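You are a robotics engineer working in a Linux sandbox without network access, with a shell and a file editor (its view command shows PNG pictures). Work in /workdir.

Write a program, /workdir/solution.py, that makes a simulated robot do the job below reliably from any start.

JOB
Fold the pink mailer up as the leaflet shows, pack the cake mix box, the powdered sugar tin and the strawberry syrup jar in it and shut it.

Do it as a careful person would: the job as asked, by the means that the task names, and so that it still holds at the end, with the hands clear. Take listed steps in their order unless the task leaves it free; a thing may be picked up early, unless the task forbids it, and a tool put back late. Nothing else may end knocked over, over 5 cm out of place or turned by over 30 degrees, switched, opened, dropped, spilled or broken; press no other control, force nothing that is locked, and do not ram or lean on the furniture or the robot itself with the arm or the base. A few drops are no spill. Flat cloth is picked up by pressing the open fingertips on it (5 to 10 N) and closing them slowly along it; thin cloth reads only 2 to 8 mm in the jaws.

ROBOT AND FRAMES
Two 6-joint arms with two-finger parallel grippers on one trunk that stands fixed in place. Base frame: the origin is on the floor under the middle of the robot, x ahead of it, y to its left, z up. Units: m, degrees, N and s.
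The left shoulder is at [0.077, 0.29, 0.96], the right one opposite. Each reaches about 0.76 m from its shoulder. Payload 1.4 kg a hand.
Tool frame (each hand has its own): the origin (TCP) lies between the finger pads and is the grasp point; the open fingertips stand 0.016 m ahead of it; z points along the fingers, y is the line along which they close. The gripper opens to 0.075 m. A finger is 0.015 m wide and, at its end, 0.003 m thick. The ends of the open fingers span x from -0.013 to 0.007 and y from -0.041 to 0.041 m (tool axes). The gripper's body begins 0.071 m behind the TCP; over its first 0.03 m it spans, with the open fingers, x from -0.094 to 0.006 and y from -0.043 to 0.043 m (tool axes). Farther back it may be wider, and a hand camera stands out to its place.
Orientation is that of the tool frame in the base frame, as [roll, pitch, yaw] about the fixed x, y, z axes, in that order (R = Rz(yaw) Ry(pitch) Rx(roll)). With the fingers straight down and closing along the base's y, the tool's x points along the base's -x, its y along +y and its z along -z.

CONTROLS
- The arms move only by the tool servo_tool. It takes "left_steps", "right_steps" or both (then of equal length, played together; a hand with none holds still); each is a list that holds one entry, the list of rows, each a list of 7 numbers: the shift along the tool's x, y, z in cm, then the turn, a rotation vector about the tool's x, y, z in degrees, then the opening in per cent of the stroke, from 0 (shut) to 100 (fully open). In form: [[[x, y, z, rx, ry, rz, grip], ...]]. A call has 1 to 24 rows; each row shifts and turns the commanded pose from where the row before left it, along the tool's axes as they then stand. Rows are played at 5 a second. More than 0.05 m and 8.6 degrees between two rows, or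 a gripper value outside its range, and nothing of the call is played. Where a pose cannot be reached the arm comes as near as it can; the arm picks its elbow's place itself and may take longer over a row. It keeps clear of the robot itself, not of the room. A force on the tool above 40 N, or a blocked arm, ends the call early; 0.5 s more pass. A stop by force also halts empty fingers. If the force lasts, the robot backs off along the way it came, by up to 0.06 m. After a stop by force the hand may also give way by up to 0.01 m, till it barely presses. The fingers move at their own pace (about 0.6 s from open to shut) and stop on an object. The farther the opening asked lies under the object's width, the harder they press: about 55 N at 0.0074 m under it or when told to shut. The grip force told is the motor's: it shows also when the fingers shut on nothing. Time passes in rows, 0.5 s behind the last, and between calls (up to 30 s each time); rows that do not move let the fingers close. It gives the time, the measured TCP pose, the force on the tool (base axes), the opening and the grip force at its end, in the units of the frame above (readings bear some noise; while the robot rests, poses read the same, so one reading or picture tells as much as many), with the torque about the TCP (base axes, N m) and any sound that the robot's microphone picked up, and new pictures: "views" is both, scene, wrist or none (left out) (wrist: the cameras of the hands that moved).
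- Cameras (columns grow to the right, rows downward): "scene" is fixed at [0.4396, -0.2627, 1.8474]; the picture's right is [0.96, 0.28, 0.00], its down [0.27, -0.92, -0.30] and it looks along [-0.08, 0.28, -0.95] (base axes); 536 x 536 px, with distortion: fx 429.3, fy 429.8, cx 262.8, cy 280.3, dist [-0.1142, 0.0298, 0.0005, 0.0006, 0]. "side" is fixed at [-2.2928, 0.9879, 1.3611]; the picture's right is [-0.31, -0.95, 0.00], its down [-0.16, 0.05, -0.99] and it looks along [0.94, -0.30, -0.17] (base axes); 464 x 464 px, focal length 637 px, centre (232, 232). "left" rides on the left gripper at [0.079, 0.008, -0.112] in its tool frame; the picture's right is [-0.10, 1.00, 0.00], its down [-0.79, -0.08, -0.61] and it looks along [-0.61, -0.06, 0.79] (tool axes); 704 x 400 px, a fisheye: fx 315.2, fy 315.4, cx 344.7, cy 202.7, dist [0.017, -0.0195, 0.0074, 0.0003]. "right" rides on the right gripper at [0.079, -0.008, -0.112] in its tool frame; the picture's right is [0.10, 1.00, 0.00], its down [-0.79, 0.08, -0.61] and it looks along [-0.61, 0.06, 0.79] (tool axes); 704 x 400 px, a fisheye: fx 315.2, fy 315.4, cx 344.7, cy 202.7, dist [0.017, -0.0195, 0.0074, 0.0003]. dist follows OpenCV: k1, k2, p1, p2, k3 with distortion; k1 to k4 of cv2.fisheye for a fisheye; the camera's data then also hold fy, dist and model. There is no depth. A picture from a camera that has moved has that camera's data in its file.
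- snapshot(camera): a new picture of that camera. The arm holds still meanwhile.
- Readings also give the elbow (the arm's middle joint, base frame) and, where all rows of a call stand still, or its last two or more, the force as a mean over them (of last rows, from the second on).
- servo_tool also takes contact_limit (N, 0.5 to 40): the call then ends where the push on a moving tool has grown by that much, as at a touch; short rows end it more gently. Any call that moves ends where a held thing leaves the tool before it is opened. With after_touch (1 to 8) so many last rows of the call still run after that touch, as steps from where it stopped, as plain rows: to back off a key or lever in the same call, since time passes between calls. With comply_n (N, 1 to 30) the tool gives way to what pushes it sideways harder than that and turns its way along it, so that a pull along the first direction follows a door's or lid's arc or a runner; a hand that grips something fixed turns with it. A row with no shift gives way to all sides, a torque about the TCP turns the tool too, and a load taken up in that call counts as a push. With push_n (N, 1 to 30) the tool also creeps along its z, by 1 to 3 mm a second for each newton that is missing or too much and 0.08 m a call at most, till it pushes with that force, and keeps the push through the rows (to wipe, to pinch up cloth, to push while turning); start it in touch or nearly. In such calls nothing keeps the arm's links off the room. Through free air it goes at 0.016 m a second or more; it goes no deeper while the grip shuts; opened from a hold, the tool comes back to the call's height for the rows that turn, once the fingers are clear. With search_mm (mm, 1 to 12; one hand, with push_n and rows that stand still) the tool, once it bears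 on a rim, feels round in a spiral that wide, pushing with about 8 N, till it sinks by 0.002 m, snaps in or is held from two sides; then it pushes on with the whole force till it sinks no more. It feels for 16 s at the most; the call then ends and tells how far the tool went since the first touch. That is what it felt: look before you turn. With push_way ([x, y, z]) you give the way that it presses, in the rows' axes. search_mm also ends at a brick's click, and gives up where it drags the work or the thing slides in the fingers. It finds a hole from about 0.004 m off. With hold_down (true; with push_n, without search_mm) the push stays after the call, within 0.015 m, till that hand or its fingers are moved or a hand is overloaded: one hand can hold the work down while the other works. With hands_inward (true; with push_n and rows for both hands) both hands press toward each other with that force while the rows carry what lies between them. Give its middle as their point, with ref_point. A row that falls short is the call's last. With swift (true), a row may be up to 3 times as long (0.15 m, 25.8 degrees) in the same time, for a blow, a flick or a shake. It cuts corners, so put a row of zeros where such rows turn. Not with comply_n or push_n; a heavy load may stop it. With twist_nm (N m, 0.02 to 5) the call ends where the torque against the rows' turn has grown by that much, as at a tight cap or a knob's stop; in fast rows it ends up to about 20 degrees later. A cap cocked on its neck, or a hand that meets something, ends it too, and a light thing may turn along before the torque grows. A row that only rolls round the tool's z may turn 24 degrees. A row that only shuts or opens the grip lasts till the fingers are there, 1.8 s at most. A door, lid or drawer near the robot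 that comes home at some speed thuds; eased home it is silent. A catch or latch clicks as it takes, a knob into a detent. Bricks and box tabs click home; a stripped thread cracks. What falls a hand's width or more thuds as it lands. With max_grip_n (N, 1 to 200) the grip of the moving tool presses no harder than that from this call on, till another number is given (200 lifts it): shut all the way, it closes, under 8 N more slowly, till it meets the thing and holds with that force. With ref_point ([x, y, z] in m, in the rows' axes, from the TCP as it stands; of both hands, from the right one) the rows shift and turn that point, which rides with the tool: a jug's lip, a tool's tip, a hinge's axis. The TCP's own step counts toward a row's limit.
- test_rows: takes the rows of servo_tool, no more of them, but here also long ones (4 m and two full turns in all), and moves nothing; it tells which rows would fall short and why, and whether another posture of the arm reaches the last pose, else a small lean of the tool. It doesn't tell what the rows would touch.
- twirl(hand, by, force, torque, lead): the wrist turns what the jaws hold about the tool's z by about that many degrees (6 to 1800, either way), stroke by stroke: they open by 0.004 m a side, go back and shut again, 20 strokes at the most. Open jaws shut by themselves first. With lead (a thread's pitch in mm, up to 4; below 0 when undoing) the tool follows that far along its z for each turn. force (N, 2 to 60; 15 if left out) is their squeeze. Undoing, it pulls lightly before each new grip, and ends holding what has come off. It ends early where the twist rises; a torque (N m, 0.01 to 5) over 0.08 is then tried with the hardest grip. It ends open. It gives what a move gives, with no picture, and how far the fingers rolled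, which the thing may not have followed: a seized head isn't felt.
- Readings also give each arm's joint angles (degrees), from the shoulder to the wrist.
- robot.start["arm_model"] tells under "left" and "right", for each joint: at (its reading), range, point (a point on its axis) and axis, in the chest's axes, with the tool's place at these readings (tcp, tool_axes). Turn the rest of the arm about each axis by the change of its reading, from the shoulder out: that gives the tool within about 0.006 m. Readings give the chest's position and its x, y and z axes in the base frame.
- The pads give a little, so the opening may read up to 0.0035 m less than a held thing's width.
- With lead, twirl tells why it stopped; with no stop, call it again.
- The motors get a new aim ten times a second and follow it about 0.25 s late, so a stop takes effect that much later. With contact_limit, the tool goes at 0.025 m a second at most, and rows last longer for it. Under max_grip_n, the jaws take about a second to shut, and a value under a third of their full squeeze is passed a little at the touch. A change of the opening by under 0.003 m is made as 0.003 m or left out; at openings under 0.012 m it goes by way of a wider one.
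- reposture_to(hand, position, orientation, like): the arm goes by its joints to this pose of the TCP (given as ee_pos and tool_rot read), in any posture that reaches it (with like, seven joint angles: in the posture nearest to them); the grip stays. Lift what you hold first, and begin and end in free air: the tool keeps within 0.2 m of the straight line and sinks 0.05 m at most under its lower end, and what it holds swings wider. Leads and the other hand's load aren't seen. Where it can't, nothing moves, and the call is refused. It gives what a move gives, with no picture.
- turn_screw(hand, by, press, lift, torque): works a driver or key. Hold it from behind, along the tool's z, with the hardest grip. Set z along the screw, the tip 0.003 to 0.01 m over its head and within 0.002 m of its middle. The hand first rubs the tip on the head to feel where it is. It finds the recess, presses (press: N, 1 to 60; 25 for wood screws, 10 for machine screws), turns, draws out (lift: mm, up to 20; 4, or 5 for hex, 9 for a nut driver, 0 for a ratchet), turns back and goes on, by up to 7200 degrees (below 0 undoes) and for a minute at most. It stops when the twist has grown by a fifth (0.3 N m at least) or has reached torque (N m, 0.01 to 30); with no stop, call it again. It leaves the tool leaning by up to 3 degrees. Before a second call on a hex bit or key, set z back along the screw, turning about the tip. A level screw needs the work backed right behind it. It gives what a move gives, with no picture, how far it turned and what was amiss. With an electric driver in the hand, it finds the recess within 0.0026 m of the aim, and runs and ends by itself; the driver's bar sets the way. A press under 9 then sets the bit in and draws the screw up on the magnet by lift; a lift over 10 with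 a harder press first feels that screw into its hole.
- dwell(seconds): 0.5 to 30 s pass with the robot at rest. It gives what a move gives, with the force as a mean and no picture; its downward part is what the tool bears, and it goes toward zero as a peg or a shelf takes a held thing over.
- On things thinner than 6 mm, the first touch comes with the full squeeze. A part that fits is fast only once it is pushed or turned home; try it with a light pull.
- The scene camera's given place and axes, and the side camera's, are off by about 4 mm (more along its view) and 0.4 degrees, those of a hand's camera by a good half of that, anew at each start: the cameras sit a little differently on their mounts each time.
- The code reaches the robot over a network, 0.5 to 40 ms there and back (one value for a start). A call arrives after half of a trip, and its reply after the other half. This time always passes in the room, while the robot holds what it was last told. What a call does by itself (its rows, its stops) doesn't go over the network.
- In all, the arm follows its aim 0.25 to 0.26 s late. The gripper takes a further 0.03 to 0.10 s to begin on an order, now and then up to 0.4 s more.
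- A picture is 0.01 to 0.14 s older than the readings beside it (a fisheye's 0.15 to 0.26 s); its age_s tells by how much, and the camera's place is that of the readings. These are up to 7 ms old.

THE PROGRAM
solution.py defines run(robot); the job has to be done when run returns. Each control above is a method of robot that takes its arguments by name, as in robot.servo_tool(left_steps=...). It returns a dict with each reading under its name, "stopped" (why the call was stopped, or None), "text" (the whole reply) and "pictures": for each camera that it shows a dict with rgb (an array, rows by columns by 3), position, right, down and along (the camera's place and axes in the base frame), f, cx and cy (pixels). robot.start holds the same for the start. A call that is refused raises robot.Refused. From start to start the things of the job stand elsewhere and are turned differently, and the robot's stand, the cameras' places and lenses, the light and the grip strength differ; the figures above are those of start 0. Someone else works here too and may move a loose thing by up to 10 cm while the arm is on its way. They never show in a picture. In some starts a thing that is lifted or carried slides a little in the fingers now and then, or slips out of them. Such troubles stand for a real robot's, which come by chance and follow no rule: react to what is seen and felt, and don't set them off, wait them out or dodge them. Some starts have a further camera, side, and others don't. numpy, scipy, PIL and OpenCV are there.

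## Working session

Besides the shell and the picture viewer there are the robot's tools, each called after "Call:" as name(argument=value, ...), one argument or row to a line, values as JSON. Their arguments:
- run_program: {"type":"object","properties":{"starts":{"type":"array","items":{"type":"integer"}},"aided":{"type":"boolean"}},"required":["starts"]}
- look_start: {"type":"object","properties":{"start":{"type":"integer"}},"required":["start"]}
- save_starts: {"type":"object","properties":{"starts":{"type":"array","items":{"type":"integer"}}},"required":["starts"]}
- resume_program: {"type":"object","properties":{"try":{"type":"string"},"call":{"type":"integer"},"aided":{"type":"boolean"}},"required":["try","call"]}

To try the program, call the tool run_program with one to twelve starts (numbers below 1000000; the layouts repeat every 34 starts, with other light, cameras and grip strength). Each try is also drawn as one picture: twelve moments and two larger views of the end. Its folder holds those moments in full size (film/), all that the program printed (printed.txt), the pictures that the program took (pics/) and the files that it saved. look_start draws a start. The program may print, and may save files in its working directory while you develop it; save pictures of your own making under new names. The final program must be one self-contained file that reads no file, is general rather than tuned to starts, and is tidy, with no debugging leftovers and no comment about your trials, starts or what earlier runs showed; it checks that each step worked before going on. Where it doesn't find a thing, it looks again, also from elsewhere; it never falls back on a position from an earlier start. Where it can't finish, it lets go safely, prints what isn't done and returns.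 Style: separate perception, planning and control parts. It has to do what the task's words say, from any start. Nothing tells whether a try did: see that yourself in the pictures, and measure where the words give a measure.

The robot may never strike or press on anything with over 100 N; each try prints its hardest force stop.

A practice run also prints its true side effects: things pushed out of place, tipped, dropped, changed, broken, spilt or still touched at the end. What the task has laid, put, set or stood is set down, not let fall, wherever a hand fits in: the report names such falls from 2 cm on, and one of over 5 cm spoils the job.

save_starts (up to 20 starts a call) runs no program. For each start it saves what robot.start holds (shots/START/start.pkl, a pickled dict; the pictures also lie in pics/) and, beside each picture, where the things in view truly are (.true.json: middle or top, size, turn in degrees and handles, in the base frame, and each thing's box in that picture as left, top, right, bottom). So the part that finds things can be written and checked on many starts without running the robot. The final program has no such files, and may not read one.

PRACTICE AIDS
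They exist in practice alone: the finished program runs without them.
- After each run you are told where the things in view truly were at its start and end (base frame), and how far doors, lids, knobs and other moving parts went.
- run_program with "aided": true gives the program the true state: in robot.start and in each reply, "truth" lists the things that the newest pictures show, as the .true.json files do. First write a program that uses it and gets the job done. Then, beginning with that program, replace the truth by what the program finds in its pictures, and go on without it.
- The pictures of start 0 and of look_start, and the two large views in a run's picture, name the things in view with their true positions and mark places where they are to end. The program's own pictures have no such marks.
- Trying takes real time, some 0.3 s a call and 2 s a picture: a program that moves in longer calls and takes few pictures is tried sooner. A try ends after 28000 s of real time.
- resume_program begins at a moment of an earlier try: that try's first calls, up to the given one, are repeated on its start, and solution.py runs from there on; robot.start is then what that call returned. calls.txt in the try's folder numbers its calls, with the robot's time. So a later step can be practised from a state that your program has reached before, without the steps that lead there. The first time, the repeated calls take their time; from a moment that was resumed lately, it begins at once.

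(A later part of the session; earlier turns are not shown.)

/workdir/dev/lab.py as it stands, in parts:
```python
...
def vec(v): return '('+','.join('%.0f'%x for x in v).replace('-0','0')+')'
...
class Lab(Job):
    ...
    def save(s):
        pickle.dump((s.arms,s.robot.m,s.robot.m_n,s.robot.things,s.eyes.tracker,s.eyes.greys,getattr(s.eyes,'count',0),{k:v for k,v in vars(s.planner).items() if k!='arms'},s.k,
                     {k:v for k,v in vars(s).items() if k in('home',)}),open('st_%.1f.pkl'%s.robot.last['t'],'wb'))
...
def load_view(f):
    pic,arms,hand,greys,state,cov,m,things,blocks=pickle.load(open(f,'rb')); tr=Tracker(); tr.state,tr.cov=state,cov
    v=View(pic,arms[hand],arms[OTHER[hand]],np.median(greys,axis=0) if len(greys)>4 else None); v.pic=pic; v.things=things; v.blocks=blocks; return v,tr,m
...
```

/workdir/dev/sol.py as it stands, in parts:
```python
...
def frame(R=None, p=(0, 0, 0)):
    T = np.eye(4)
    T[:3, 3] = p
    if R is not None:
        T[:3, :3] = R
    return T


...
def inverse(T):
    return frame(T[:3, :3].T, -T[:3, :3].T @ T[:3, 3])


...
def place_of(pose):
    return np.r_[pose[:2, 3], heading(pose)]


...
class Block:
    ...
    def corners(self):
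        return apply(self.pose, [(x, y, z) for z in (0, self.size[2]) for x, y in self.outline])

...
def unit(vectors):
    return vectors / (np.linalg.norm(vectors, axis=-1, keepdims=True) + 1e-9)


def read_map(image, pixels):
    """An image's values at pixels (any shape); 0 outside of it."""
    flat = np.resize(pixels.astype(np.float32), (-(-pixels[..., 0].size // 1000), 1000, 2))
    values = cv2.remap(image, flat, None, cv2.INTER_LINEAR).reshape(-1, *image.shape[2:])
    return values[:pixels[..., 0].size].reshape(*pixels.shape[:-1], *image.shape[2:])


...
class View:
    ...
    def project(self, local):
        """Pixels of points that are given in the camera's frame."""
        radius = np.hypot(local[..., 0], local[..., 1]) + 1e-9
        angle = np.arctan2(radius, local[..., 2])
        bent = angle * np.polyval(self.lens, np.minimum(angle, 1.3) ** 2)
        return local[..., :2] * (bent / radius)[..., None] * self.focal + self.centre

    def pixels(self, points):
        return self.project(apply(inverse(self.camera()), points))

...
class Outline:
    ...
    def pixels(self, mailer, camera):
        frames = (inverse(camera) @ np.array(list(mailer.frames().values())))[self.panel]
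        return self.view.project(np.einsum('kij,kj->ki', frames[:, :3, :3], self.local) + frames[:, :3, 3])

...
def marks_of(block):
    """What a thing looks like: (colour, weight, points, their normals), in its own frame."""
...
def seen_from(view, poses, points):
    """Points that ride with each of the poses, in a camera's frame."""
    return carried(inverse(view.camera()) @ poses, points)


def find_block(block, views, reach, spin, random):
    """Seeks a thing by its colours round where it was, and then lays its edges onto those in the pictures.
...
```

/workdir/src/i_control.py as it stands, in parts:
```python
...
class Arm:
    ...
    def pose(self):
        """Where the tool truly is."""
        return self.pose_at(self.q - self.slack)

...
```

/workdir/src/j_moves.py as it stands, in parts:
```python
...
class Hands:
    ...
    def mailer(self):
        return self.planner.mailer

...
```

```bash
cd /workdir; sed -n 175,440p src/f1_steps.py
```

```text
    """Jaws that take a standing back ear at `spot`. They first turn with it, so that the back wall rises
    by `stroke` while the mailer slides `ahead`, and then press it down to its stop while it pivots between
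    them and the hand leans `back`. The ear is splayed, to keep the fingers off the front ear."""
    name, M, first = ('back ear', side), mailer.pose, mailer.angle('back')
    ear = mailer.bent({name: 90}).frames()[name]
    point = apply(inverse(M) @ ear, (side * spot[0], spot[1], CARD / 2))
    start = way(M, point, -90, (0, lean), CARD, angles={name: 90, 'back': first}, touch=(name,))
    pad = np.array([-4, 0, 8])

    def turned(wall, part, slip=0.0):
        angles, carry = {name: 90 - part * splay, 'back': wall}, shift(*part * ahead * M[:3, 1])
        pose = carry @ mailer.bent(angles).frames()[name] @ inverse(ear) @ start.pose @ about(ry(slip), pad)
        return replace(start, pose=pose, angles=angles, carry=carry)

    rise = []
    for t in np.linspace(0, 1, 5):
        w = turned(first + t * stroke, t)
        rise.append(w.pressing(M, np.array([0, min(ahead / 8, 3), -6]) * (t > 0), apply(inverse(w.pose) @ w.carry @ M, (side * 90, 5, 0))))
    rest = stop - first - stroke
    press = [turned(stop - rest + t * rest, 1, t * rest + t * t * back).pressing(M, (0, -2, -11), pad) for t in np.linspace(0, 1, 5)]
    opened = replace(start, width=40)
    return [opened.moved(M, y=-25, z=45), opened] + rise + press


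def crank_side(mailer):
    """The side of the ear by which the back wall is raised: that toward which the mailer lies or points."""
    return -1 if mailer.pose[1, 3] + 3 * wrap(heading(mailer.pose) + 90) > 0 else 1


def crank_plan(planner, ahead):
    side = crank_side(planner.mailer)
    return planner.best([Option(0.03 * max(60 - lean - end, 0) + 0.005 * (back + splay - 18), HANDS[side > 0], crank_ways,
                                side, (149, 101), lean, lean + end, back, splay, ahead)
                         for lean, end, back, splay in product(range(-6, 25, 3), (48, 45, 42), (0, 4, 8), (18, 23))])


def roll_ways(mailer, side, along, camera, lean, tilt, radius=26):
    """Shut fingers lift a side by its edge. Then the jaws part, and the inner finger rolls it over the
    ears, close to the rim so that the rim takes its share of the bend, and closes it against the outer one."""
    outer, rim, inner = ('outer', side), ('rim', side), ('inner', side)
    E, start = mailer.crease(outer), mailer.angle(inner) + mailer.angle(rim)
    touch = (outer, rim, inner)
    finger = -1 if camera == 0 else 1

    def state(wall, top):
        share = np.interp(top - start, [0, 24, 100, 170], [0, 12, 80, 85])
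        return {outer: wall, rim: share, inner: top - share}

    def spot(angles, r):
        return apply(inverse(E) @ mailer.bent(angles).frames()[inner], (side * (188 + r), side * along, 0))

    lift = []
    for wall, top, overlap, width in [(0, 0, 20, 0), (5, 14, 20, 0), (15, 27, 24, 0), (35, 27, 28, 10), (55, 26, 30, 30)]:
        angles = state(wall, start + top)
        edge, slope = spot(angles, 71), max(wall + start + top, 90 - tilt)
        overlap = min(overlap, (edge[2] - 6) / sin(slope))
        point = edge + overlap * np.array([0, cos(slope), -sin(slope)]) - (4 - width / 10) * np.array([0, sin(slope), cos(slope)])
        w = way(E, point, camera, (lean, -tilt), width, finger, angles=angles, touch=touch)
        lift.append(w.pressing(E, np.array([0, 1.4, 1.3 * cos(wall + 20)]) * (wall > 0)))
    for wall, top, r, back, width, force in [(72, 21, 38, 24, 52, (1.3, 0)), (86, 18, radius, 20, 56, (1.8, -1)), (90, 35, radius, 18, 60, (3.8, -3)),
                                             (90, 75 - start, radius, 15, 62, (2.5, -4.5)), (90, 95 - start, radius, 14, 62, (1.2, -5))]:
        angles = state(wall, start + max(top, 18))
        w = way(E, spot(angles, r), camera, (lean, -back), width, finger, angles=angles, touch=touch)
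        lift.append(touching(w, mailer, inner).pressing(E, (0, *force)))
    close = []
    for t, (top, r, back, slack, down) in zip(np.linspace(0, 1, 5), [(115, 0, 10, 9, 5), (135, 2, 4, 6, 5), (148, 8, 0, 4, 4), (156, 20, 0, 3, 2), (160, 33, 0, 3, 1)]):
        angles = state(90, top)
        point = spot(angles, radius + r) * (1 - t, 1, 1) + (t * side * 10, 0, 0)
        w = way(E, point, camera, (lean + t * (-side * WALL_LEAN - lean), -back), point[1] + 1.5 + slack, finger, angles=angles,
                touch=touch + (('front ear', side), ('back ear', side), 'palm'))
        close.append(w.pressing(E, (0, 0, -down)))
    return [lift[0].moved(E, y=-50, z=50), lift[0].moved(E, y=-16)] + lift + close + [astride(mailer, side, 18, 13), astride(mailer, side, 10, 13, 20)]


def astride(mailer, side, height, width, press=0, inward=0):
    """Jaws on both faces of a rolled side, leaning clear of the lid; from low enough, the palm bears on the rim."""
    angles = {('outer', side): 90, ('rim', side): 90, ('inner', side): 90}
    w = way(mailer.pose, (side * (104.5 - inward), 10, height), -90, (0, -WALL_LEAN), width, angles=angles,
            touch=(*angles, ('front ear', side), ('back ear', side), 'palm'))
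    return w.pressing(mailer.pose, (0, 0, -press), np.array([6., 0, -71])) if press else w


def seat_ways(mailer, side):
    down = astride(mailer, side, 20, 44)
    return [down.moved(down.pose, z=-85), down]


def seat_plan(planner, side):
    return planner.best([Option(0, HANDS[side > 0], seat_ways, side)])


def roll_plan(planner, side):
    return planner.best([Option(0.004 * abs(lean - 25) + 0.01 * (35 - tilt) - 0.004 * along, HANDS[side > 0], roll_ways,
                                side, side * along, 90 + side * 90, -side * lean, tilt)
                         for along, lean, tilt in product((0, -12), (18, 25, 32), (35, 28))])


# Where the goods stand in the box, and how far the hand leans away from the lid to set them there.
PLACES = {'tin': ((32, 28), (38, 42)), 'cake': ((-32, 4), (26, 32)), 'jar': ((37, -28), (21, 26))}
WEIGHT = {'cake': 1.9, 'tin': 0.8, 'jar': 1.0}       # N


def grasp_of(good, lean, tilt=0, skew=0):
    """Open jaws round a good that stands at the origin, across its width."""
    F = frame(rz(skew) @ ry(tilt), (0, 0, good.size[2] - np.interp(lean, [45, 60], [17, 13])))
    return way(F, (0, 2 + lean / 20, 0), -90, (0, -lean), min(OPEN, good.size[0] + 22), touch=(good.name, 'board'), room=6)


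def set_at(grasp, pose, **changes):
    return replace(grasp, pose=pose @ grasp.pose, **changes)


def take_ways(grasp, source):
    down = set_at(grasp, source)
    return [down.moved(down.pose, z=-15).moved(source, z=50), down]


def pack_ways(mailer, good, lean, spin, skew):
    """Take a good from where it stands, and set it in its place in the box."""
    grasp, target = grasp_of(good, lean), mailer.pose @ frame(rz(skew), (*PLACES[good.name][0], CARD))
    put = set_at(grasp, target, width=good.size[0] + 7, room=1, touch=tuple(PLACES))
    return take_ways(grasp, good.pose @ frame(rz(spin))) + [put.moved(target, y=-20, z=100), put.moved(target, y=-3, z=45), put]


def pack_plan(planner, good):
    leans, spins, skews = PLACES[good.name][1], range(0, 360, 20 if good.round else 180), (0, 15, -15) if good.round else (0,)
    return planner.best([Option(0.004 * abs(skew) + 0.02 * abs(lean - leans[0]), hand, pack_ways, good, lean, spin, skew)
                         for hand, lean, spin, skew in product(HANDS, leans, spins, skews)])


def free_spots(planner, good, hand, far):
    """Poses on the table or the board, about `far` from the arm's foot, where a good may stand for a while."""
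    board = planner.block('board')
    spots = np.array(list(product(range(280, 700, 20), range(-560, 560, 20), [TABLE])), float)
    radial = np.degrees(np.arctan2(*(spots - MOUNT[hand]).T[1::-1]))
    rim = np.vstack([good.outline, (good.outline + np.roll(good.outline, 1, 0)) / 2])
    poses, worth = [], []
    for spin in (0,) if good.round else (0, 30, -30, 60, -60):
        turns = np.array([rz(a - 90 + spin) for a in radial])
        feet = spots[:, None] + (turns[:, :, :2] @ rim.T).transpose(0, 2, 1)
        on_board = -outside(apply(inverse(board.pose), spots), board.edges) - 35
        room = np.minimum(outside(apply(inverse(board.pose), feet), board.edges).min(1) - 12, -outside(spots, planner.table) - 25)
        room = np.minimum(np.maximum(room, on_board), outside(apply(inverse(planner.mailer.pose), feet), EDGES[0]).min(1) - 40)
        for b in planner.blocks:
            if b is not good and b is not board:
                room = np.minimum(room, outside(apply(inverse(b.pose), feet), b.edges).min(1) - 15)
        for k in np.flatnonzero(room > 0):
            poses.append(frame(turns[k], spots[k] + (0, 0, board.size[2] * (on_board[k] > 0))))
            worth.append(min(room[k], 25) - 0.15 * abs(np.linalg.norm(spots[k, :2] - MOUNT[hand][:2]) - far) - 0.2 * abs(spin))
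    chosen = []
    for k in np.argsort(worth)[::-1]:
        if len(chosen) < 10 and all(max(np.divide(apart(poses[k], c), (45, 20))) > 1 for c in chosen):
            chosen.append(poses[k])
    return chosen


def fetch_ways(_, good, grasp, spin, target=None):
    """Take a good and, if there is a target, set it down there."""
    ways = take_ways(grasp, good.pose @ frame(rz(spin)))
    if target is not None:
        over, put = take_ways(replace(grasp, width=min(OPEN, good.size[0] + 14)), target)
        ways += [over, put.moved(target, z=25), put]
    return ways


def take_plan(planner, good, hand):
    """Takes a good in whatever grasp reaches it."""
    slants = [(0, 0)] if good.round else list(product((0, 8, -8, 15, -15), (0, 10, -10, 18, -18)))
    grasps = [(0.003 * lean + 0.025 * np.hypot(*slant), grasp_of(good, lean, *slant)) for lean, slant in product((0, 15, 30, 42, 50, 55), slants)]
    spins = range(0, 360, 10 if good.round else 180)
    return planner.best([Option(cost, hand, fetch_ways, good, grasp, spin) for (cost, grasp), spin in product(grasps, spins)])


def take_value(planner, moved, good):
    """How well a good could be taken if things stood elsewhere; `moved` gives their motions by name."""
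    supposed = planner.supposing(floor=0, blocks=[b.at(moved.get(b.name, np.eye(4)) @ b.pose) for b in planner.blocks])
    return max(take_plan(supposed, supposed.block(good.name), hand).value for hand in HANDS)


def fetch_plan(planner, good):
    """Takes a far good and sets it down where it can be taken anew."""
    for plan in sorted((take_plan(planner, good, hand) for hand in HANDS), key=lambda p: -p.value):
        for take in plan.options:
            lean = np.degrees(np.arccos(-take.args[1].pose[2, 2]))
            for spot in free_spots(planner, good, take.hand, np.interp(lean, [30, 55], [440, 560])):
                puts = planner.best([Option(take.cost, take.hand, fetch_ways, *take.args, spot @ frame(rz(spin)))
                                     for spin in range(0, 360, 20 if good.round else 180)], floor=min(plan.value, 0.6 - take.cost) - 0.01)
                if puts.options and pack_plan(planner.supposing(floor=0.4), good.at(spot)).options:
                    return puts
    return Plan(planner.floor)


def nudge_ways(_, place, camera, lean, good):
    """Shut fingertips push one end of the cake box aside, so that it turns."""
    start = way(good.pose, (*place, 13), camera, lean, touch=('board',), room=5)
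    end = replace(start.moved(good.pose, x=-np.sign(place[0]) * 48, y=-np.sign(place[1]) * 6), touch=('board', good.name))
    return [start.moved(good.pose, z=50), start, end.pressing(good.pose, (-np.sign(place[0]), 0, 0))]


def nudge_plan(planner, good):
    """Turns a cake box that lies across the arms' way toward one of them."""
    plans, now = [Plan(planner.floor)], take_value(planner, {}, good)
    others = [b for b in planner.blocks if b.name in PLACES and b is not good]
    for face, end in product(SIDES, SIDES):
        motion = good.pose @ about(rz(face * end * 27), (0, -end * 25, 0)) @ inverse(good.pose)
        foot = apply(motion @ good.pose, np.c_[np.vstack([good.outline, good.outline * (1, 0)]), np.zeros(8)])
        gain = take_value(planner, {good.name: motion}, good) - now
        if gain > 0.15 and all(outside(apply(inverse(b.pose), foot), b.edges).min() > 0 for b in others):
            plan = planner.supposing(floor=0.3).best([o for hand in HANDS for o in hold_options(
                good.pose, hand, [(face * 43, end * 42)], nudge_ways, good, tilts=(22, 40, 50))])
            plans += [Plan(min(plan.value, now + gain), plan.options)] * bool(plan.options)
    return max(plans, key=lambda p: p.value)


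def shove_ways(_, place, camera, lean, board, by):
    """Shut fingertips press on the board and take it along."""
    down = press_way(board.pose @ shift(z=board.size[2]), place, camera, lean, ('board',))
    along = [replace(down.moved(np.eye(4), *by * t), touch=('board', 'palm', *PLACES)) for t in (0.5, 1)]
    return [down.moved(board.pose, z=45), down] + along + [along[-1].moved(board.pose, z=45)]


def shove_plan(planner, by):
    """Shifts the board by a vector. The nearer the fingers are to the line along which its middle goes, the less it turns."""
    board = planner.block('board')
    x, y, _ = unit(by) @ board.pose[:3, :3]
    places = sorted(product((-110, -80, -45, 0, 45, 80, 110), (-62, 0, 62)), key=lambda p: abs(p[0] * y - p[1] * x) - 0.2 * (p[0] * x + p[1] * y))
    return planner.best([o for hand in HANDS for o in hold_options(board.pose, hand, places, shove_ways, board, by, tilts=(22, 40, 52), step=0.025)])


def wing_ways(mailer, side, swing, start, end, last=174, radius=47):
    """Shut fingertips sweep a wing forward and round onto the lid. They push low down, so that the lid gives little."""
    name, M, first = ('wing', side), mailer.pose, mailer.angle(('wing', side))
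    ways = []
    for a in np.r_[first - 6, np.linspace(first + 15, last, 9)]:
        angles = {name: a, 'lid': mailer.angle('lid') + 7 * cos(a) * (a > first)}
        point = apply(inverse(M) @ mailer.bent(angles).frames()[name], (side * (97 + radius), 200, 0))
        lean = side * np.interp(a, [0, 70, 170], [start[0], 30, end[0]]), -np.interp(a, [15, 140], [start[1], end[1]])
        w = way(M, point, -90 - side * swing * np.clip(a / 140, 0, 1), lean, angles=angles, touch=(name, 'lid'))
        ways.append(touching(w, mailer, name, CREASE_MOMENT['wing'] / radius * (a > first)))
    return [ways[0].moved(M, x=side * 45, y=12, z=25), ways[0].moved(M, y=12)] + ways + [ways[6].moved(M, x=side * 30, y=-25, z=30)]


def wing_plan(planner, side):
    workers = [Option(0.002 * abs(swing) + 0.005 * start[1], HANDS[side > 0], wing_ways, side, swing, start, end)
               for swing, start, end in product((0, 30, -30), ((25, 0), (35, 0), (35, 10), (42, 20)), ((25, 50), (10, 50)))]
    states = [{('wing', side): a} for a in (0, 90, 160)]
    return planner.best_pair(workers, clamp_options(planner.mailer.angle('front'), [-side * x for x in (30, 55, 75)], states, 52, 24))


def twist_ways(mailer, along, skew, last):
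    """Jaws that take the flap by its edge and turn it forward, while the lid stays where it is."""
    def holding(lid, flap, width=CARD):
        angles = {'lid': lid, 'flap': flap}
        F = mailer.bent(angles).frames()['flap'] @ frame(rx(-90), (along, 336, CARD / 2))
        return way(F, (0, 0, -22), 90 - 90 * np.sign(skew), (skew, 0), width, angles=angles, touch=('flap',), room=8)

    start, free = holding(mailer.angle('lid'), mailer.angle('flap'), 44), holding(5, last, 30)
    turned = [holding(3, a).pressing(mailer.pose, (0, 1, -4)) for a in np.linspace(mailer.angle('flap') + 12, last, 6)]
    return [start.moved(start.pose, z=-40), start] + turned + [free, free.moved(free.pose, z=-55)]


def over_lid(mailer, along, skew, lid, flap, lean, slack):
    """Jaws across the crease between lid and flap: one tip on the flap, the other `slack` off the lid."""
    angles = {'lid': lid, 'flap': flap}
    frames, F = mailer.bent(angles).frames(), mailer.pose @ frame(rx(lean))
    point = apply(frames['flap'], (along, 269.5 + FLAP_GRIP, 0))
```

```bash
cd /workdir; grep -n "class Block" -A62 src/c_mailer.py; grep -n "^def \|^class \|    def " src/d_perception.py; cat /tmp/a.py
```

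```text
93:class Block:
94-    """An upright box or cylinder; its frame lies in the middle of its foot."""
95-
96-    def __init__(self, name, pose, size, round_=False):
97-        self.name, self.pose, self.size, self.round = name, pose, np.array(size, float), round_
98-        turns = np.arange(0, 360, 30)
99-        self.outline = self.size[:2] / 2 * (np.c_[cos(turns), sin(turns)] if round_ else [(1, 1), (-1, 1), (-1, -1), (1, -1)])
100-        self.edges = edge_lines(self.outline)
101-        self.packed = None      # its pose in the mailer's frame, once it is in there
102-
103-    def at(self, pose):
104-        return Block(self.name, pose, self.size, self.round)
105-
106-    def corners(self):
107-        return apply(self.pose, [(x, y, z) for z in (0, self.size[2]) for x, y in self.outline])
108-
109-    def ring(self, height):
110-        """Points round the outline at a height, and their outward normals."""
111-        if self.round:
112-            turns = np.arange(0, 360, 12)
113-            normals = np.c_[cos(turns), sin(turns), 0 * turns]
114-            return normals * self.size / 2 + (0, 0, height), normals
115-        points = np.vstack([np.linspace(a, b, int(np.sqrt(np.linalg.norm(b - a))) + 2)[1:-1]
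116-                            for a, b in zip(self.outline, np.roll(self.outline, -1, 0))])
117-        normals = np.trunc(points / self.size[:2] * 2.001)
118-        return np.c_[points, np.full(len(points), height)], np.c_[normals, np.zeros(len(points))]
119-
120-
121-BOARD = Block('board', shift(560, -200, TABLE), (260, 160, 12))
122-GOODS = [Block('cake', np.eye(4), (54, 105, 28)), Block('tin', np.eye(4), (55, 55, 28), True), Block('jar', np.eye(4), (45, 45, 43), True)]
123-LEAFLET = Block('leaflet', frame(rz(-70), (750, 350, TABLE)), (424, 170, 265))
124-SHEET = frame(rx(60), (0, -85, 0))      # the leaflet's face, in its frame
125-LID_FOOT = 33       # the height at which the jar's lid begins
5:def ramp(value, low, high):
9:def unit(vectors):
13:def read_map(image, pixels):
20:def find_grey(tints, start=None):
36:class View:
39:    def __init__(self, picture, arm, other, grey=None):
57:    def _unhidden(self, shape, other):
70:    def _blank(self, free, points):
77:    def without(self, mailer):
85:    def camera(self, errors=None):
89:    def project(self, local):
96:    def pixels(self, points):
99:    def colour(self, name):
112:def _rim(spacing=6):
133:def rim_points(frames):
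137:def cast(frames, eye, points):
147:class Outline:
151:    def __init__(self, view, mailer, camera, panels=None):
178:    def pixels(self, mailer, camera):
182:    def responses(self, reach):
186:        def beside(image, offset):
194:    def candidates(self, reach, count=4):
203:    def found(self):
208:def match_edges(slopes, offsets, strengths, noise, cov, prior, starts):
227:def climb(scores, places, spreads, random, kept=40):
237:def family(name):
246:class Tracker:
253:    def __init__(self):
259:    def mailer(self, state=None):
263:    def camera(self, view, state=None):
266:    def outline(self, view, panels=None, state=None):
269:    def shaken(self, shift_by, turn_by, bend_by=0.0, pose=None):
276:    def bent(self, name, angle, doubt):
282:    def lock(self, names):
288:    def anchor(self):
294:    def fit(self, views, guess, prior, cov):
313:    def correct(self, views, loose=(), reach=130, spin=35):
342:    def support(self, views, panels=None, state=None):
347:    def scan(self, views, name, state):
361:    def search(self, views, reach, spin):
376:        def scores(places):
390:def marks_of(block):
398:    def sides(*heights):
401:    def printed(xs, ys):
415:def seen_from(view, poses, points):
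420:def find_block(block, views, reach, spin, random):
426:    def likeness(places):
443:    def sharpness(places):
457:def edge_pairs(block, view, pose):
import sys; sys.path[:0]=['/workdir/dev','/workdir/tools']
from vis import *
d=sys.argv[1]; ims=[]
for tag in sys.argv[2:]:
    f=glob.glob('/workdir/runs/%s/v_%s*.pkl'%(d,tag))[0]; v,tr,m=load_view(f); h=v.arm.hand
    tr.correct([v]); e=tr.state[Tracker.ERRORS[h]]; v.arm.errors=e; sd=np.sqrt(np.diag(tr.cov))[Tracker.ERRORS[h]]
    print(f[-8:],'q',vec(np.degrees(v.q)),'off',np.degrees(e[:6]),e[6:9],e[9:12],np.round(e[12:],2).tolist(),'sd',np.degrees(sd[:6]),sd[6:12])
    im=draw(tr,v,v.pic['rgb']); im[v.free<1]=v.pic['rgb'][v.free<1]
    for s in (1,-1):
        for p in [(2,s*v.width/2,16),(-9,s*v.width/2,16),(3,s*v.width/2,-20)]:
            cv2.circle(im,tuple(np.int32(v.pixels(apply(v.arm.pose_at(v.q),p))*8)),12,(255,255,0),-1,cv2.LINE_AA,3)
    ims.append(im)
ims+=[0*ims[0]]*(len(ims)%2)
Image.fromarray(np.vstack([np.hstack(ims[k:k+2]) for k in range(0,len(ims),2)])).save('/workdir/v/m.png')
```

```bash
cd /workdir; sed -n 1,111p src/d_perception.py; sed -n 225,236p src/d_perception.py; sed -n 386,467p src/d_perception.py
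```

```text
# ---------------------------------------------------------------------------------------------
# Perception: pictures
# ---------------------------------------------------------------------------------------------

def ramp(value, low, high):
    return np.clip((value - low) / (high - low), 0, 1)


def unit(vectors):
    return vectors / (np.linalg.norm(vectors, axis=-1, keepdims=True) + 1e-9)


def read_map(image, pixels):
    """An image's values at pixels (any shape); 0 outside of it."""
    flat = np.resize(pixels.astype(np.float32), (-(-pixels[..., 0].size // 1000), 1000, 2))
    values = cv2.remap(image, flat, None, cv2.INTER_LINEAR).reshape(-1, *image.shape[2:])
    return values[:pixels[..., 0].size].reshape(*pixels.shape[:-1], *image.shape[2:])


def find_grey(tints, start=None):
    """The tint (log of red and of blue over green) of the grey table and walls."""
    if start is None:
        magenta = tints @ (1, 0.8)
        start = np.median(tints[magenta < np.percentile(magenta, 40)], axis=0)
    for _ in range(3):
        near = np.linalg.norm(tints - start, axis=1) < 0.06
        if near.mean() > 0.03:
            start = np.median(tints[near], axis=0)
    return start


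TINTS = {'white': (0, 0, .07), 'blue': (-.22, .16, .1), 'cream': (.06, -.17, .07), 'wood': (.23, -.47, .13),
         'gold': (.19, -.8, .13), 'red': (1.1, -.1, .38)}        # against the table's grey, and how widely they vary


class View:
    """A picture from a hand's camera, with the arm's readings and the maps that are made from it."""

    def __init__(self, picture, arm, other, grey=None):
        self.arm, self.q, self.width = arm, arm.q - arm.slack, arm.width
        u, _, vt = np.linalg.svd(np.array([picture[axis] for axis in ('right', 'down', 'along')]).T)
        self.mount = inverse(forward(arm.hand, arm.q)) @ frame(u @ vt, 1000 * np.array(picture['position']))
        self.focal, self.centre = np.array([picture['f'], picture['fy']]), np.array([picture['cx'], picture['cy']])
        self.lens = np.r_[np.array(picture['dist'])[::-1], 1]
        rgb = cv2.GaussianBlur(picture['rgb'].astype(np.float32), (0, 0), 0.8) + 2
        self.free = self._unhidden(rgb.shape[:2], other)
        shown = (rgb[self.free > 0] if self.free.mean() > 0.02 else rgb.reshape(-1, 3))[::7]
        level = np.percentile(shown.max(-1), 80)
        bright = shown[shown[:, 1] >= 0.4 * np.percentile(shown[:, 1], 80)]
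        self.grey = find_grey(np.log(bright[:, ::2] / bright[:, 1:2]), grey)
        self.rgb = rgb / (level * np.exp([self.grey[0], 0, self.grey[1]])).astype(np.float32)
        red, green, blue = self.rgb.transpose(2, 0, 1)
        magenta = np.maximum(red - green + 0.8 * (blue - green), 0)
        self.pink = ramp(magenta / (red + 0.15), 0.07, 0.19) * ramp(blue / green, 0.92, 1.0) * ramp(red / green, 3.2, 2.4)
        self.contrast = magenta / np.maximum(cv2.dilate(magenta, np.ones((9, 9))), 0.08)

    def _unhidden(self, shape, other):
        """1 where the picture shows the room, 0 where the lens ends or the robot is in the way."""
        free = np.zeros(shape, np.float32)
        cv2.circle(free, (shape[1] // 2, shape[0] // 2), shape[1] // 2 - 12, 1, -1)
        for arm in (self.arm, other):
            for part in np.split(hand_points(arm.width), [len(FINGER), 2 * len(FINGER)]) + [arm.load]:
                self._blank(free, apply(arm.pose(), part))
        body = balls(links(other.hand, other.q + other.offsets), other.width) + other.base_error
        local = apply(inverse(self.camera()), np.vstack([body, PLATE[:, :3]]))
        for centre, far, radius in zip(self.project(local), np.linalg.norm(local, axis=1), np.r_[RADII, PLATE[:, 3]]):
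            cv2.circle(free, tuple(centre.astype(int).tolist()), int(self.focal[0] * (radius + 6) / far), 0, -1)
        return free

    def _blank(self, free, points):
        local = apply(inverse(self.camera()), points)
        if (local[:, 2] > 0).any():
            hull = cv2.convexHull(self.project(local[local[:, 2] > 0]).astype(np.int32))
            cv2.fillConvexPoly(free, hull, 0)
            cv2.polylines(free, [hull], True, 0, 24)

    def without(self, mailer):
        """The same view, with the mailer blanked out."""
        view = copy(self)
        view.free = self.free.copy()
        for k, F in enumerate(mailer.frames().values()):
            view._blank(view.free, apply(F, RIM_POINT[RIM_PANEL == k]))
        return view

    def camera(self, errors=None):
        errors = self.arm.errors if errors is None else errors
        return self.arm.pose_at(self.q, errors) @ self.mount @ frame(turn(errors[12:]), errors[9:12])

    def project(self, local):
        """Pixels of points that are given in the camera's frame."""
        radius = np.hypot(local[..., 0], local[..., 1]) + 1e-9
        angle = np.arctan2(radius, local[..., 2])
        bent = angle * np.polyval(self.lens, np.minimum(angle, 1.3) ** 2)
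        return local[..., :2] * (bent / radius)[..., None] * self.focal + self.centre

    def pixels(self, points):
        return self.project(apply(inverse(self.camera()), points))

    def colour(self, name):
        """How well each pixel fits a colour."""
        if name == 'pink':
            return self.pink * self.free
        red, blue, spread = TINTS[name]
        off = np.log(self.rgb[..., ::2] / self.rgb[..., 1:2]) - np.float32([red, blue])
        return np.exp(-0.5 * (off ** 2).sum(-1) / spread ** 2) * self.free


# ---------------------------------------------------------------------------------------------
# Perception: the mailer and the arms' errors
# ---------------------------------------------------------------------------------------------



def climb(scores, places, spreads, random, kept=40):
    """The place with the highest score: the best ones of `places` each wander uphill, in ever shorter steps."""
    places = places[np.argsort(-scores(places))[:kept]]
    for spread in spreads:
        tried = places[:, None] + random.normal(0, 1, (len(places), 20, 3)) * spread * (np.arange(20) > 0)[:, None]
        values = scores(tried.reshape(-1, 3)).reshape(-1, 20)
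        places = tried[np.arange(len(tried)), values.argmax(1)]
    return places[values.max(1).argmax()]


# ---------------------------------------------------------------------------------------------
# Perception: the goods, their board and the leaflet
# ---------------------------------------------------------------------------------------------

def marks_of(block):
    """What a thing looks like: (colour, weight, points, their normals), in its own frame."""
    x, y, height = block.size
    top = np.array(list(product(np.linspace(-.4, .4, 5) * x, np.linspace(-.4, .4, 7) * y, [height])))
    top = top[outside(top, block.edges) < -4]
    rim, normals = block.ring(height)
    around, up = rim + 8 * normals, np.array([[0, 0, 1.]])

    def sides(*heights):
        return np.vstack([block.ring(z)[0] for z in heights]), np.vstack([normals] * len(heights))

    def printed(xs, ys):
        return apply(SHEET, list(product(xs, ys, [0]))), SHEET[None, :3, 2]

    return {'leaflet': [('pink', 1.3, *printed(np.add.outer((-135, 0, 135), (-35, 0, 35)).ravel(), (42, 68))),
                        ('pink', 1, *printed((-135, 0, 135), (135, 155, 230))),
                        ('pink', -1.5, *printed((-290, -250, -205, -68, 68, 205, 250, 290), (40, 70, 145, 230))),
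                        ('pink', -1.5, *printed(range(-180, 181, 45), (-45, -15, 8, 103)))],
            'board': [('wood', 1.4, top, up), ('wood', 1, rim - 8 * normals, up), ('wood', -1.2, around, up)],
            'tin': [('white', 0.5, top, up), ('white', -0.5, around, up), ('blue', 2, *sides(6, 14, 22))],
            'jar': [('gold', 1, top, up), ('gold', -0.5, around, up), ('red', 2, *sides(5, 15, 25))],
            'cake': [('cream', 1, top[top[:, 0] < 12], up), ('red', 0.6, top[top[:, 0] > 12], up),
                     ('cream', -0.5, around, up), ('red', 0.8, *sides(6, 22))]}[block.name]


def seen_from(view, poses, points):
    """Points that ride with each of the poses, in a camera's frame."""
    return carried(inverse(view.camera()) @ poses, points)


def find_block(block, views, reach, spin, random):
    """Seeks a thing by its colours round where it was, and then lays its edges onto those in the pictures.
    Gives the thing, and how well the best view shows it there (about 1 if in full)."""
    z, marks = block.pose[2, 3], marks_of(block)
    maps = [{name: cv2.blur(view.colour(name), (3, 3)) for name in {m[0] for m in marks}} for view in views]

    def likeness(places):
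        poses, scores = poses_of(places, z), np.zeros((len(views), len(places)))
        for k, view in enumerate(views):
            for name, weight, points, normals in marks:
                local = seen_from(view, poses, points)
                facing = ((seen_from(view, poses, points + normals) - local) * unit(local)).sum(-1) < -0.15
                scores[k] += weight * (read_map(maps[k][name], view.project(local)) * facing).mean(1) / 1.5
        return scores

    scale = np.array([1, 1, 0 if block.round else 1])
    count = int(np.clip(300 + 60 * reach ** 2 / block.size[0] ** 2 * (1 if block.round else 1 + spin / 30), 0, 6000))
    places = place_of(block.pose) + random.uniform(-1, 1, (count, 3)) * (reach, reach, spin) * scale
    place = climb(lambda p: likeness(p).sum(0), places, np.outer((.3, .12, .05), (block.size[0], block.size[0], 60) * scale), random, 12)
    quality = likeness([place])[:, 0]
    pose = poses_of([place], z)[0]
    sharp = [(view, np.log(view.rgb + 0.08), *edge_pairs(block, view, pose)) for view, q in zip(views, quality) if q > 0.5 * quality.max() and block.name != 'leaflet']

    def sharpness(places):
        poses, total = poses_of(places, z), 0
        for view, image, one, other in sharp:
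            a, b = (view.project(seen_from(view, poses, points)) for points in (one, other))
            step = np.linalg.norm(read_map(image, a) - read_map(image, b), axis=-1)
            total = total + (step / (step + 0.5) * read_map(view.free, a) * read_map(view.free, b)).mean(1)
        return total + 0.3 * likeness(places).sum(0)

    if sharp:
        places = place + random.normal(0, 2.5, (150, 3)) * scale
        place = climb(sharpness, places, np.outer((1, .5, .25), scale), random, 4)
    return block.at(poses_of([place], z)[0]), quality.max()


def edge_pairs(block, view, pose):
    """Pairs of points that a view shows on the two sides of a thing's edges."""
    eye = apply(inverse(pose), view.camera()[:3, 3])
    pairs = []
    for height in [block.size[2], 0] + [LID_FOOT] * (block.name == 'jar'):
        points, normals = block.ring(height)
        rays = points - eye
        across = unit(np.cross(np.cross(normals, (0, 0, 1)), rays)) * 1.3 * np.linalg.norm(rays, axis=1)[:, None] / view.focal[0]
        shown = ((normals * unit(rays)).sum(1) < -0.1) | (height == block.size[2])
        pairs.append(np.array([points + across, points - across])[:, shown])
    return np.concatenate(pairs, axis=1)
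```

```bash
cd /workdir; cat > tools/blk.py <<'E'
# blk.py RUN:TAG ... : crops round the goods, with estimated (yellow) and true (green, gauge-shifted) outlines
import sys; sys.path[:0]=['/workdir/dev','/workdir/tools']
from lab import *
ims=[]
for a in sys.argv[1:]:
    d,tag,*name=a.split(':'); f=glob.glob('/workdir/runs/%s/v_%s*.pkl'%(d,tag))[0]; v,tr,m=load_view(f); im=v.pic['rgb'].copy()
    t=[t for n,t in v.things.items() if (name[0] if name else 'tin') in n.split() and 'centre' in t][0]
    u=v.pixels(np.array(t['centre'])*1000).astype(int); x,y=np.clip(u[0]-110,0,704-220),np.clip(u[1]-80,0,400-160)
    ims.append(cv2.resize(im[y:y+160,x:x+220],None,fx=2,fy=2,interpolation=cv2.INTER_CUBIC))
ims+=[0*ims[0]]*(-len(ims)%3)
Image.fromarray(np.vstack([np.hstack(ims[k:k+3]) for k in range(0,len(ims),3)])).save('/workdir/v/m.png')
E
python3 tools/blk.py 079_start30:090:cake 079_start30:091:cake 079_start30:096:cake 079_start30:102:cake 079_start23:020:jar 079_start23:026:jar
```

```text
(no output)
```

View /workdir/v/m.png

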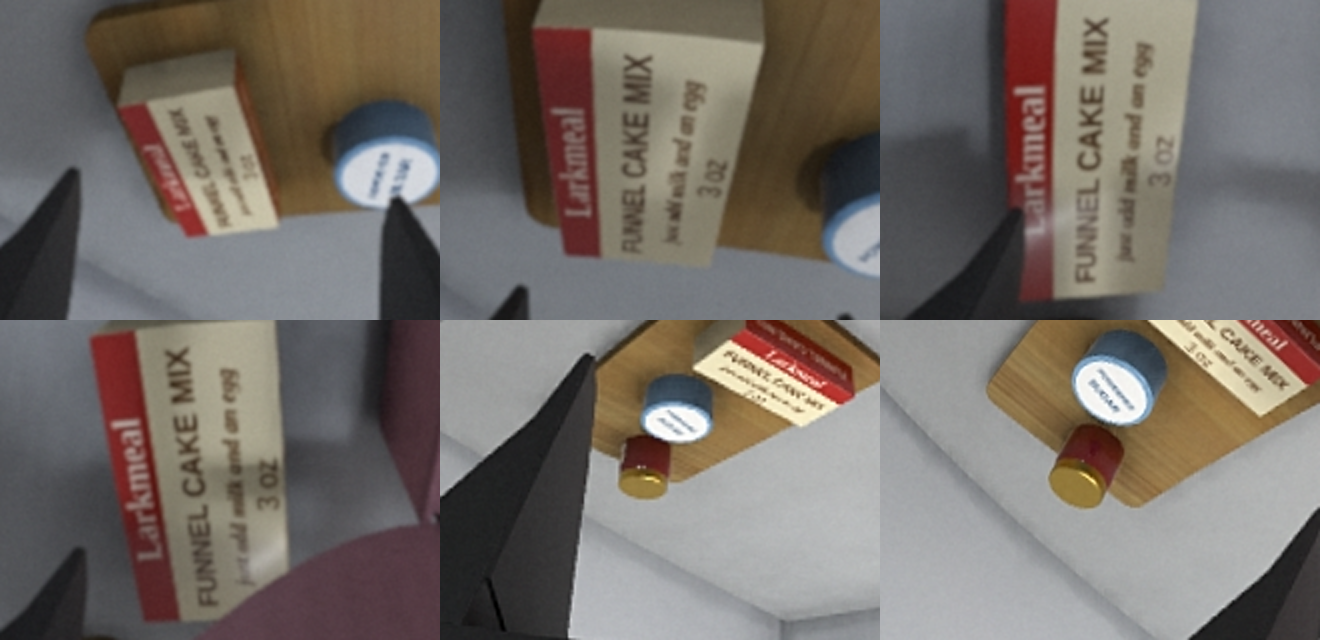

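```bash
cd /workdir; cat > tools/blk.py <<'E'
# blk.py RUN:TAG:NAME ... : crops round a good, with the outline that find_block gives
import sys; sys.path[:0]=['/workdir/dev','/workdir/tools']
from lab import *
def true_block(v,tr,m,name):
    t=[t for n,t in v.things.items() if name in n.split() and 'centre' in t][0]; b=[g for g in GOODS+[BOARD] if g.name==name][0]
    c=np.array(t['centre'])*1000; T=frame(rz(t.get('yaw',t.get('turn',0))),(c[0],c[1],round(c[2]-b.size[2]/2)))
    return b.at(tr.mailer().pose@inverse(m.pose)@T),t
def wire(im,v,b,col,k=2,o=(0,0)):
    P=(v.pixels(b.corners())-o+.5)*k-.5; n=len(P)//2
    for part in (P[:n],P[n:]): cv2.polylines(im,[np.int32(part*8)],True,col,1,cv2.LINE_AA,3)
if __name__=='__main__':
  ims=[]
  for a in sys.argv[1:]:
    d,tag,name=a.split(':'); f=glob.glob('/workdir/runs/%s/v_%s*.pkl'%(d,tag))[0]; v,tr,m=load_view(f); im=v.pic['rgb'].copy()
    b,t=true_block(v,tr,m,name); r,q=find_block(b,[v],20,90,tr.random); print(a,t.keys() if not ims else '','%.2f'%q,vec(place_of(r.pose)-place_of(b.pose)))
    u=v.pixels(b.pose[:3,3]+(0,0,14)).astype(int); x,y=np.clip(u[0]-110,0,704-220),np.clip(u[1]-100,0,400-200)
    im=cv2.resize(im[y:y+200,x:x+220],None,fx=2,fy=2,interpolation=cv2.INTER_CUBIC); wire(im,v,r,(255,255,0),2,(x,y)); ims.append(im)
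    if name!='board':
      for nm,w,p,n in marks_of(r):
        if w>0:
          loc=seen_from(v,r.pose[None],p)[0]; fc=((seen_from(v,r.pose[None],p+n)[0]-loc)*unit(loc)).sum(-1)<-.15; c=read_map(v.rgb,v.project(loc))[fc]
          if len(c): print('   ',nm,np.round(np.median(np.log(c[:,::2]/c[:,1:2]),0),2).tolist(),np.round(np.median(c,0),2).tolist(),end='')
      print()
  ims+=[0*ims[0]]*(-len(ims)%3)
  Image.fromarray(np.vstack([np.hstack(ims[k:k+3]) for k in range(0,len(ims),3)])).save('/workdir/v/m.png')
E
python3 tools/blk.py 079_start30:090:cake 079_start30:091:cake 079_start30:096:cake 079_start30:102:cake 079_start23:020:jar 079_start23:026:jar
```

```text
079_start30:090:cake dict_keys(['name', 'centre', 'size', 'yaw', 'tilt', 'foot_top_z']) 0.77 (-2,-2,92)
    cream [0.10000000149011612, -0.20000000298023224] [0.9900000095367432, 0.9100000262260437, 0.7400000095367432]    red [0.8100000023841858, -0.09000000357627869] [0.8999999761581421, 0.3199999928474426, 0.30000001192092896]    red [0.3400000035762787, -0.3499999940395355] [0.6000000238418579, 0.4699999988079071, 0.3400000035762787]
079_start30:091:cake  0.78 (-6,-6,90)
    cream [0.07999999821186066, -0.20000000298023224] [0.9399999976158142, 0.8600000143051147, 0.699999988079071]    red [0.8799999952316284, -0.029999999329447746] [0.6899999976158142, 0.28999999165534973, 0.2800000011920929]    red [nan, nan] [0.699999988079071, 0.6399999856948853, 0.5]
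079_start30:096:cake  0.74 (-2,0,90)
    cream [0.07999999821186066, -0.1899999976158142] [1.0700000524520874, 1.0, 0.8299999833106995]    red [0.75, -0.10999999940395355] [0.9100000262260437, 0.4399999976158142, 0.3799999952316284]    red [0.05999999865889549, -0.20000000298023224] [0.7099999785423279, 0.6700000166893005, 0.5400000214576721]
079_start30:102:cake  0.76 (-2,5,91)
    cream [0.10000000149011612, -0.20000000298023224] [0.9800000190734863, 0.8700000047683716, 0.7400000095367432]    red [0.7900000214576721, -0.07999999821186066] [0.9399999976158142, 0.3100000023841858, 0.30000001192092896]    red [0.07000000029802322, -0.20999999344348907] [0.7300000190734863, 0.6700000166893005, 0.550000011920929]
079_start23:020:jar  0.54 (-15,0,0)
    gold [0.1899999976158142, -0.6399999856948853] [0.8100000023841858, 0.6700000166893005, 0.36000001430511475]    red [0.5799999833106995, -0.23999999463558197] [0.44999998807907104, 0.2199999988079071, 0.17000000178813934]
079_start23:026:jar  0.67 (-5,4,0)
    gold [0.20000000298023224, -0.7099999785423279] [0.7400000095367432, 0.6100000143051147, 0.30000001192092896]    red [0.7300000190734863, -0.44999998807907104] [0.4099999964237213, 0.18000000715255737, 0.12999999523162842]/workdir/tools/blk.py:22: RuntimeWarning: invalid value encountered in divide
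  if len(c): print('   ',nm,np.round(np.median(np.log(c[:,::2]/c[:,1:2]),0),2).tolist(),np.round(np.median(c,0),2).tolist(),end='')
```

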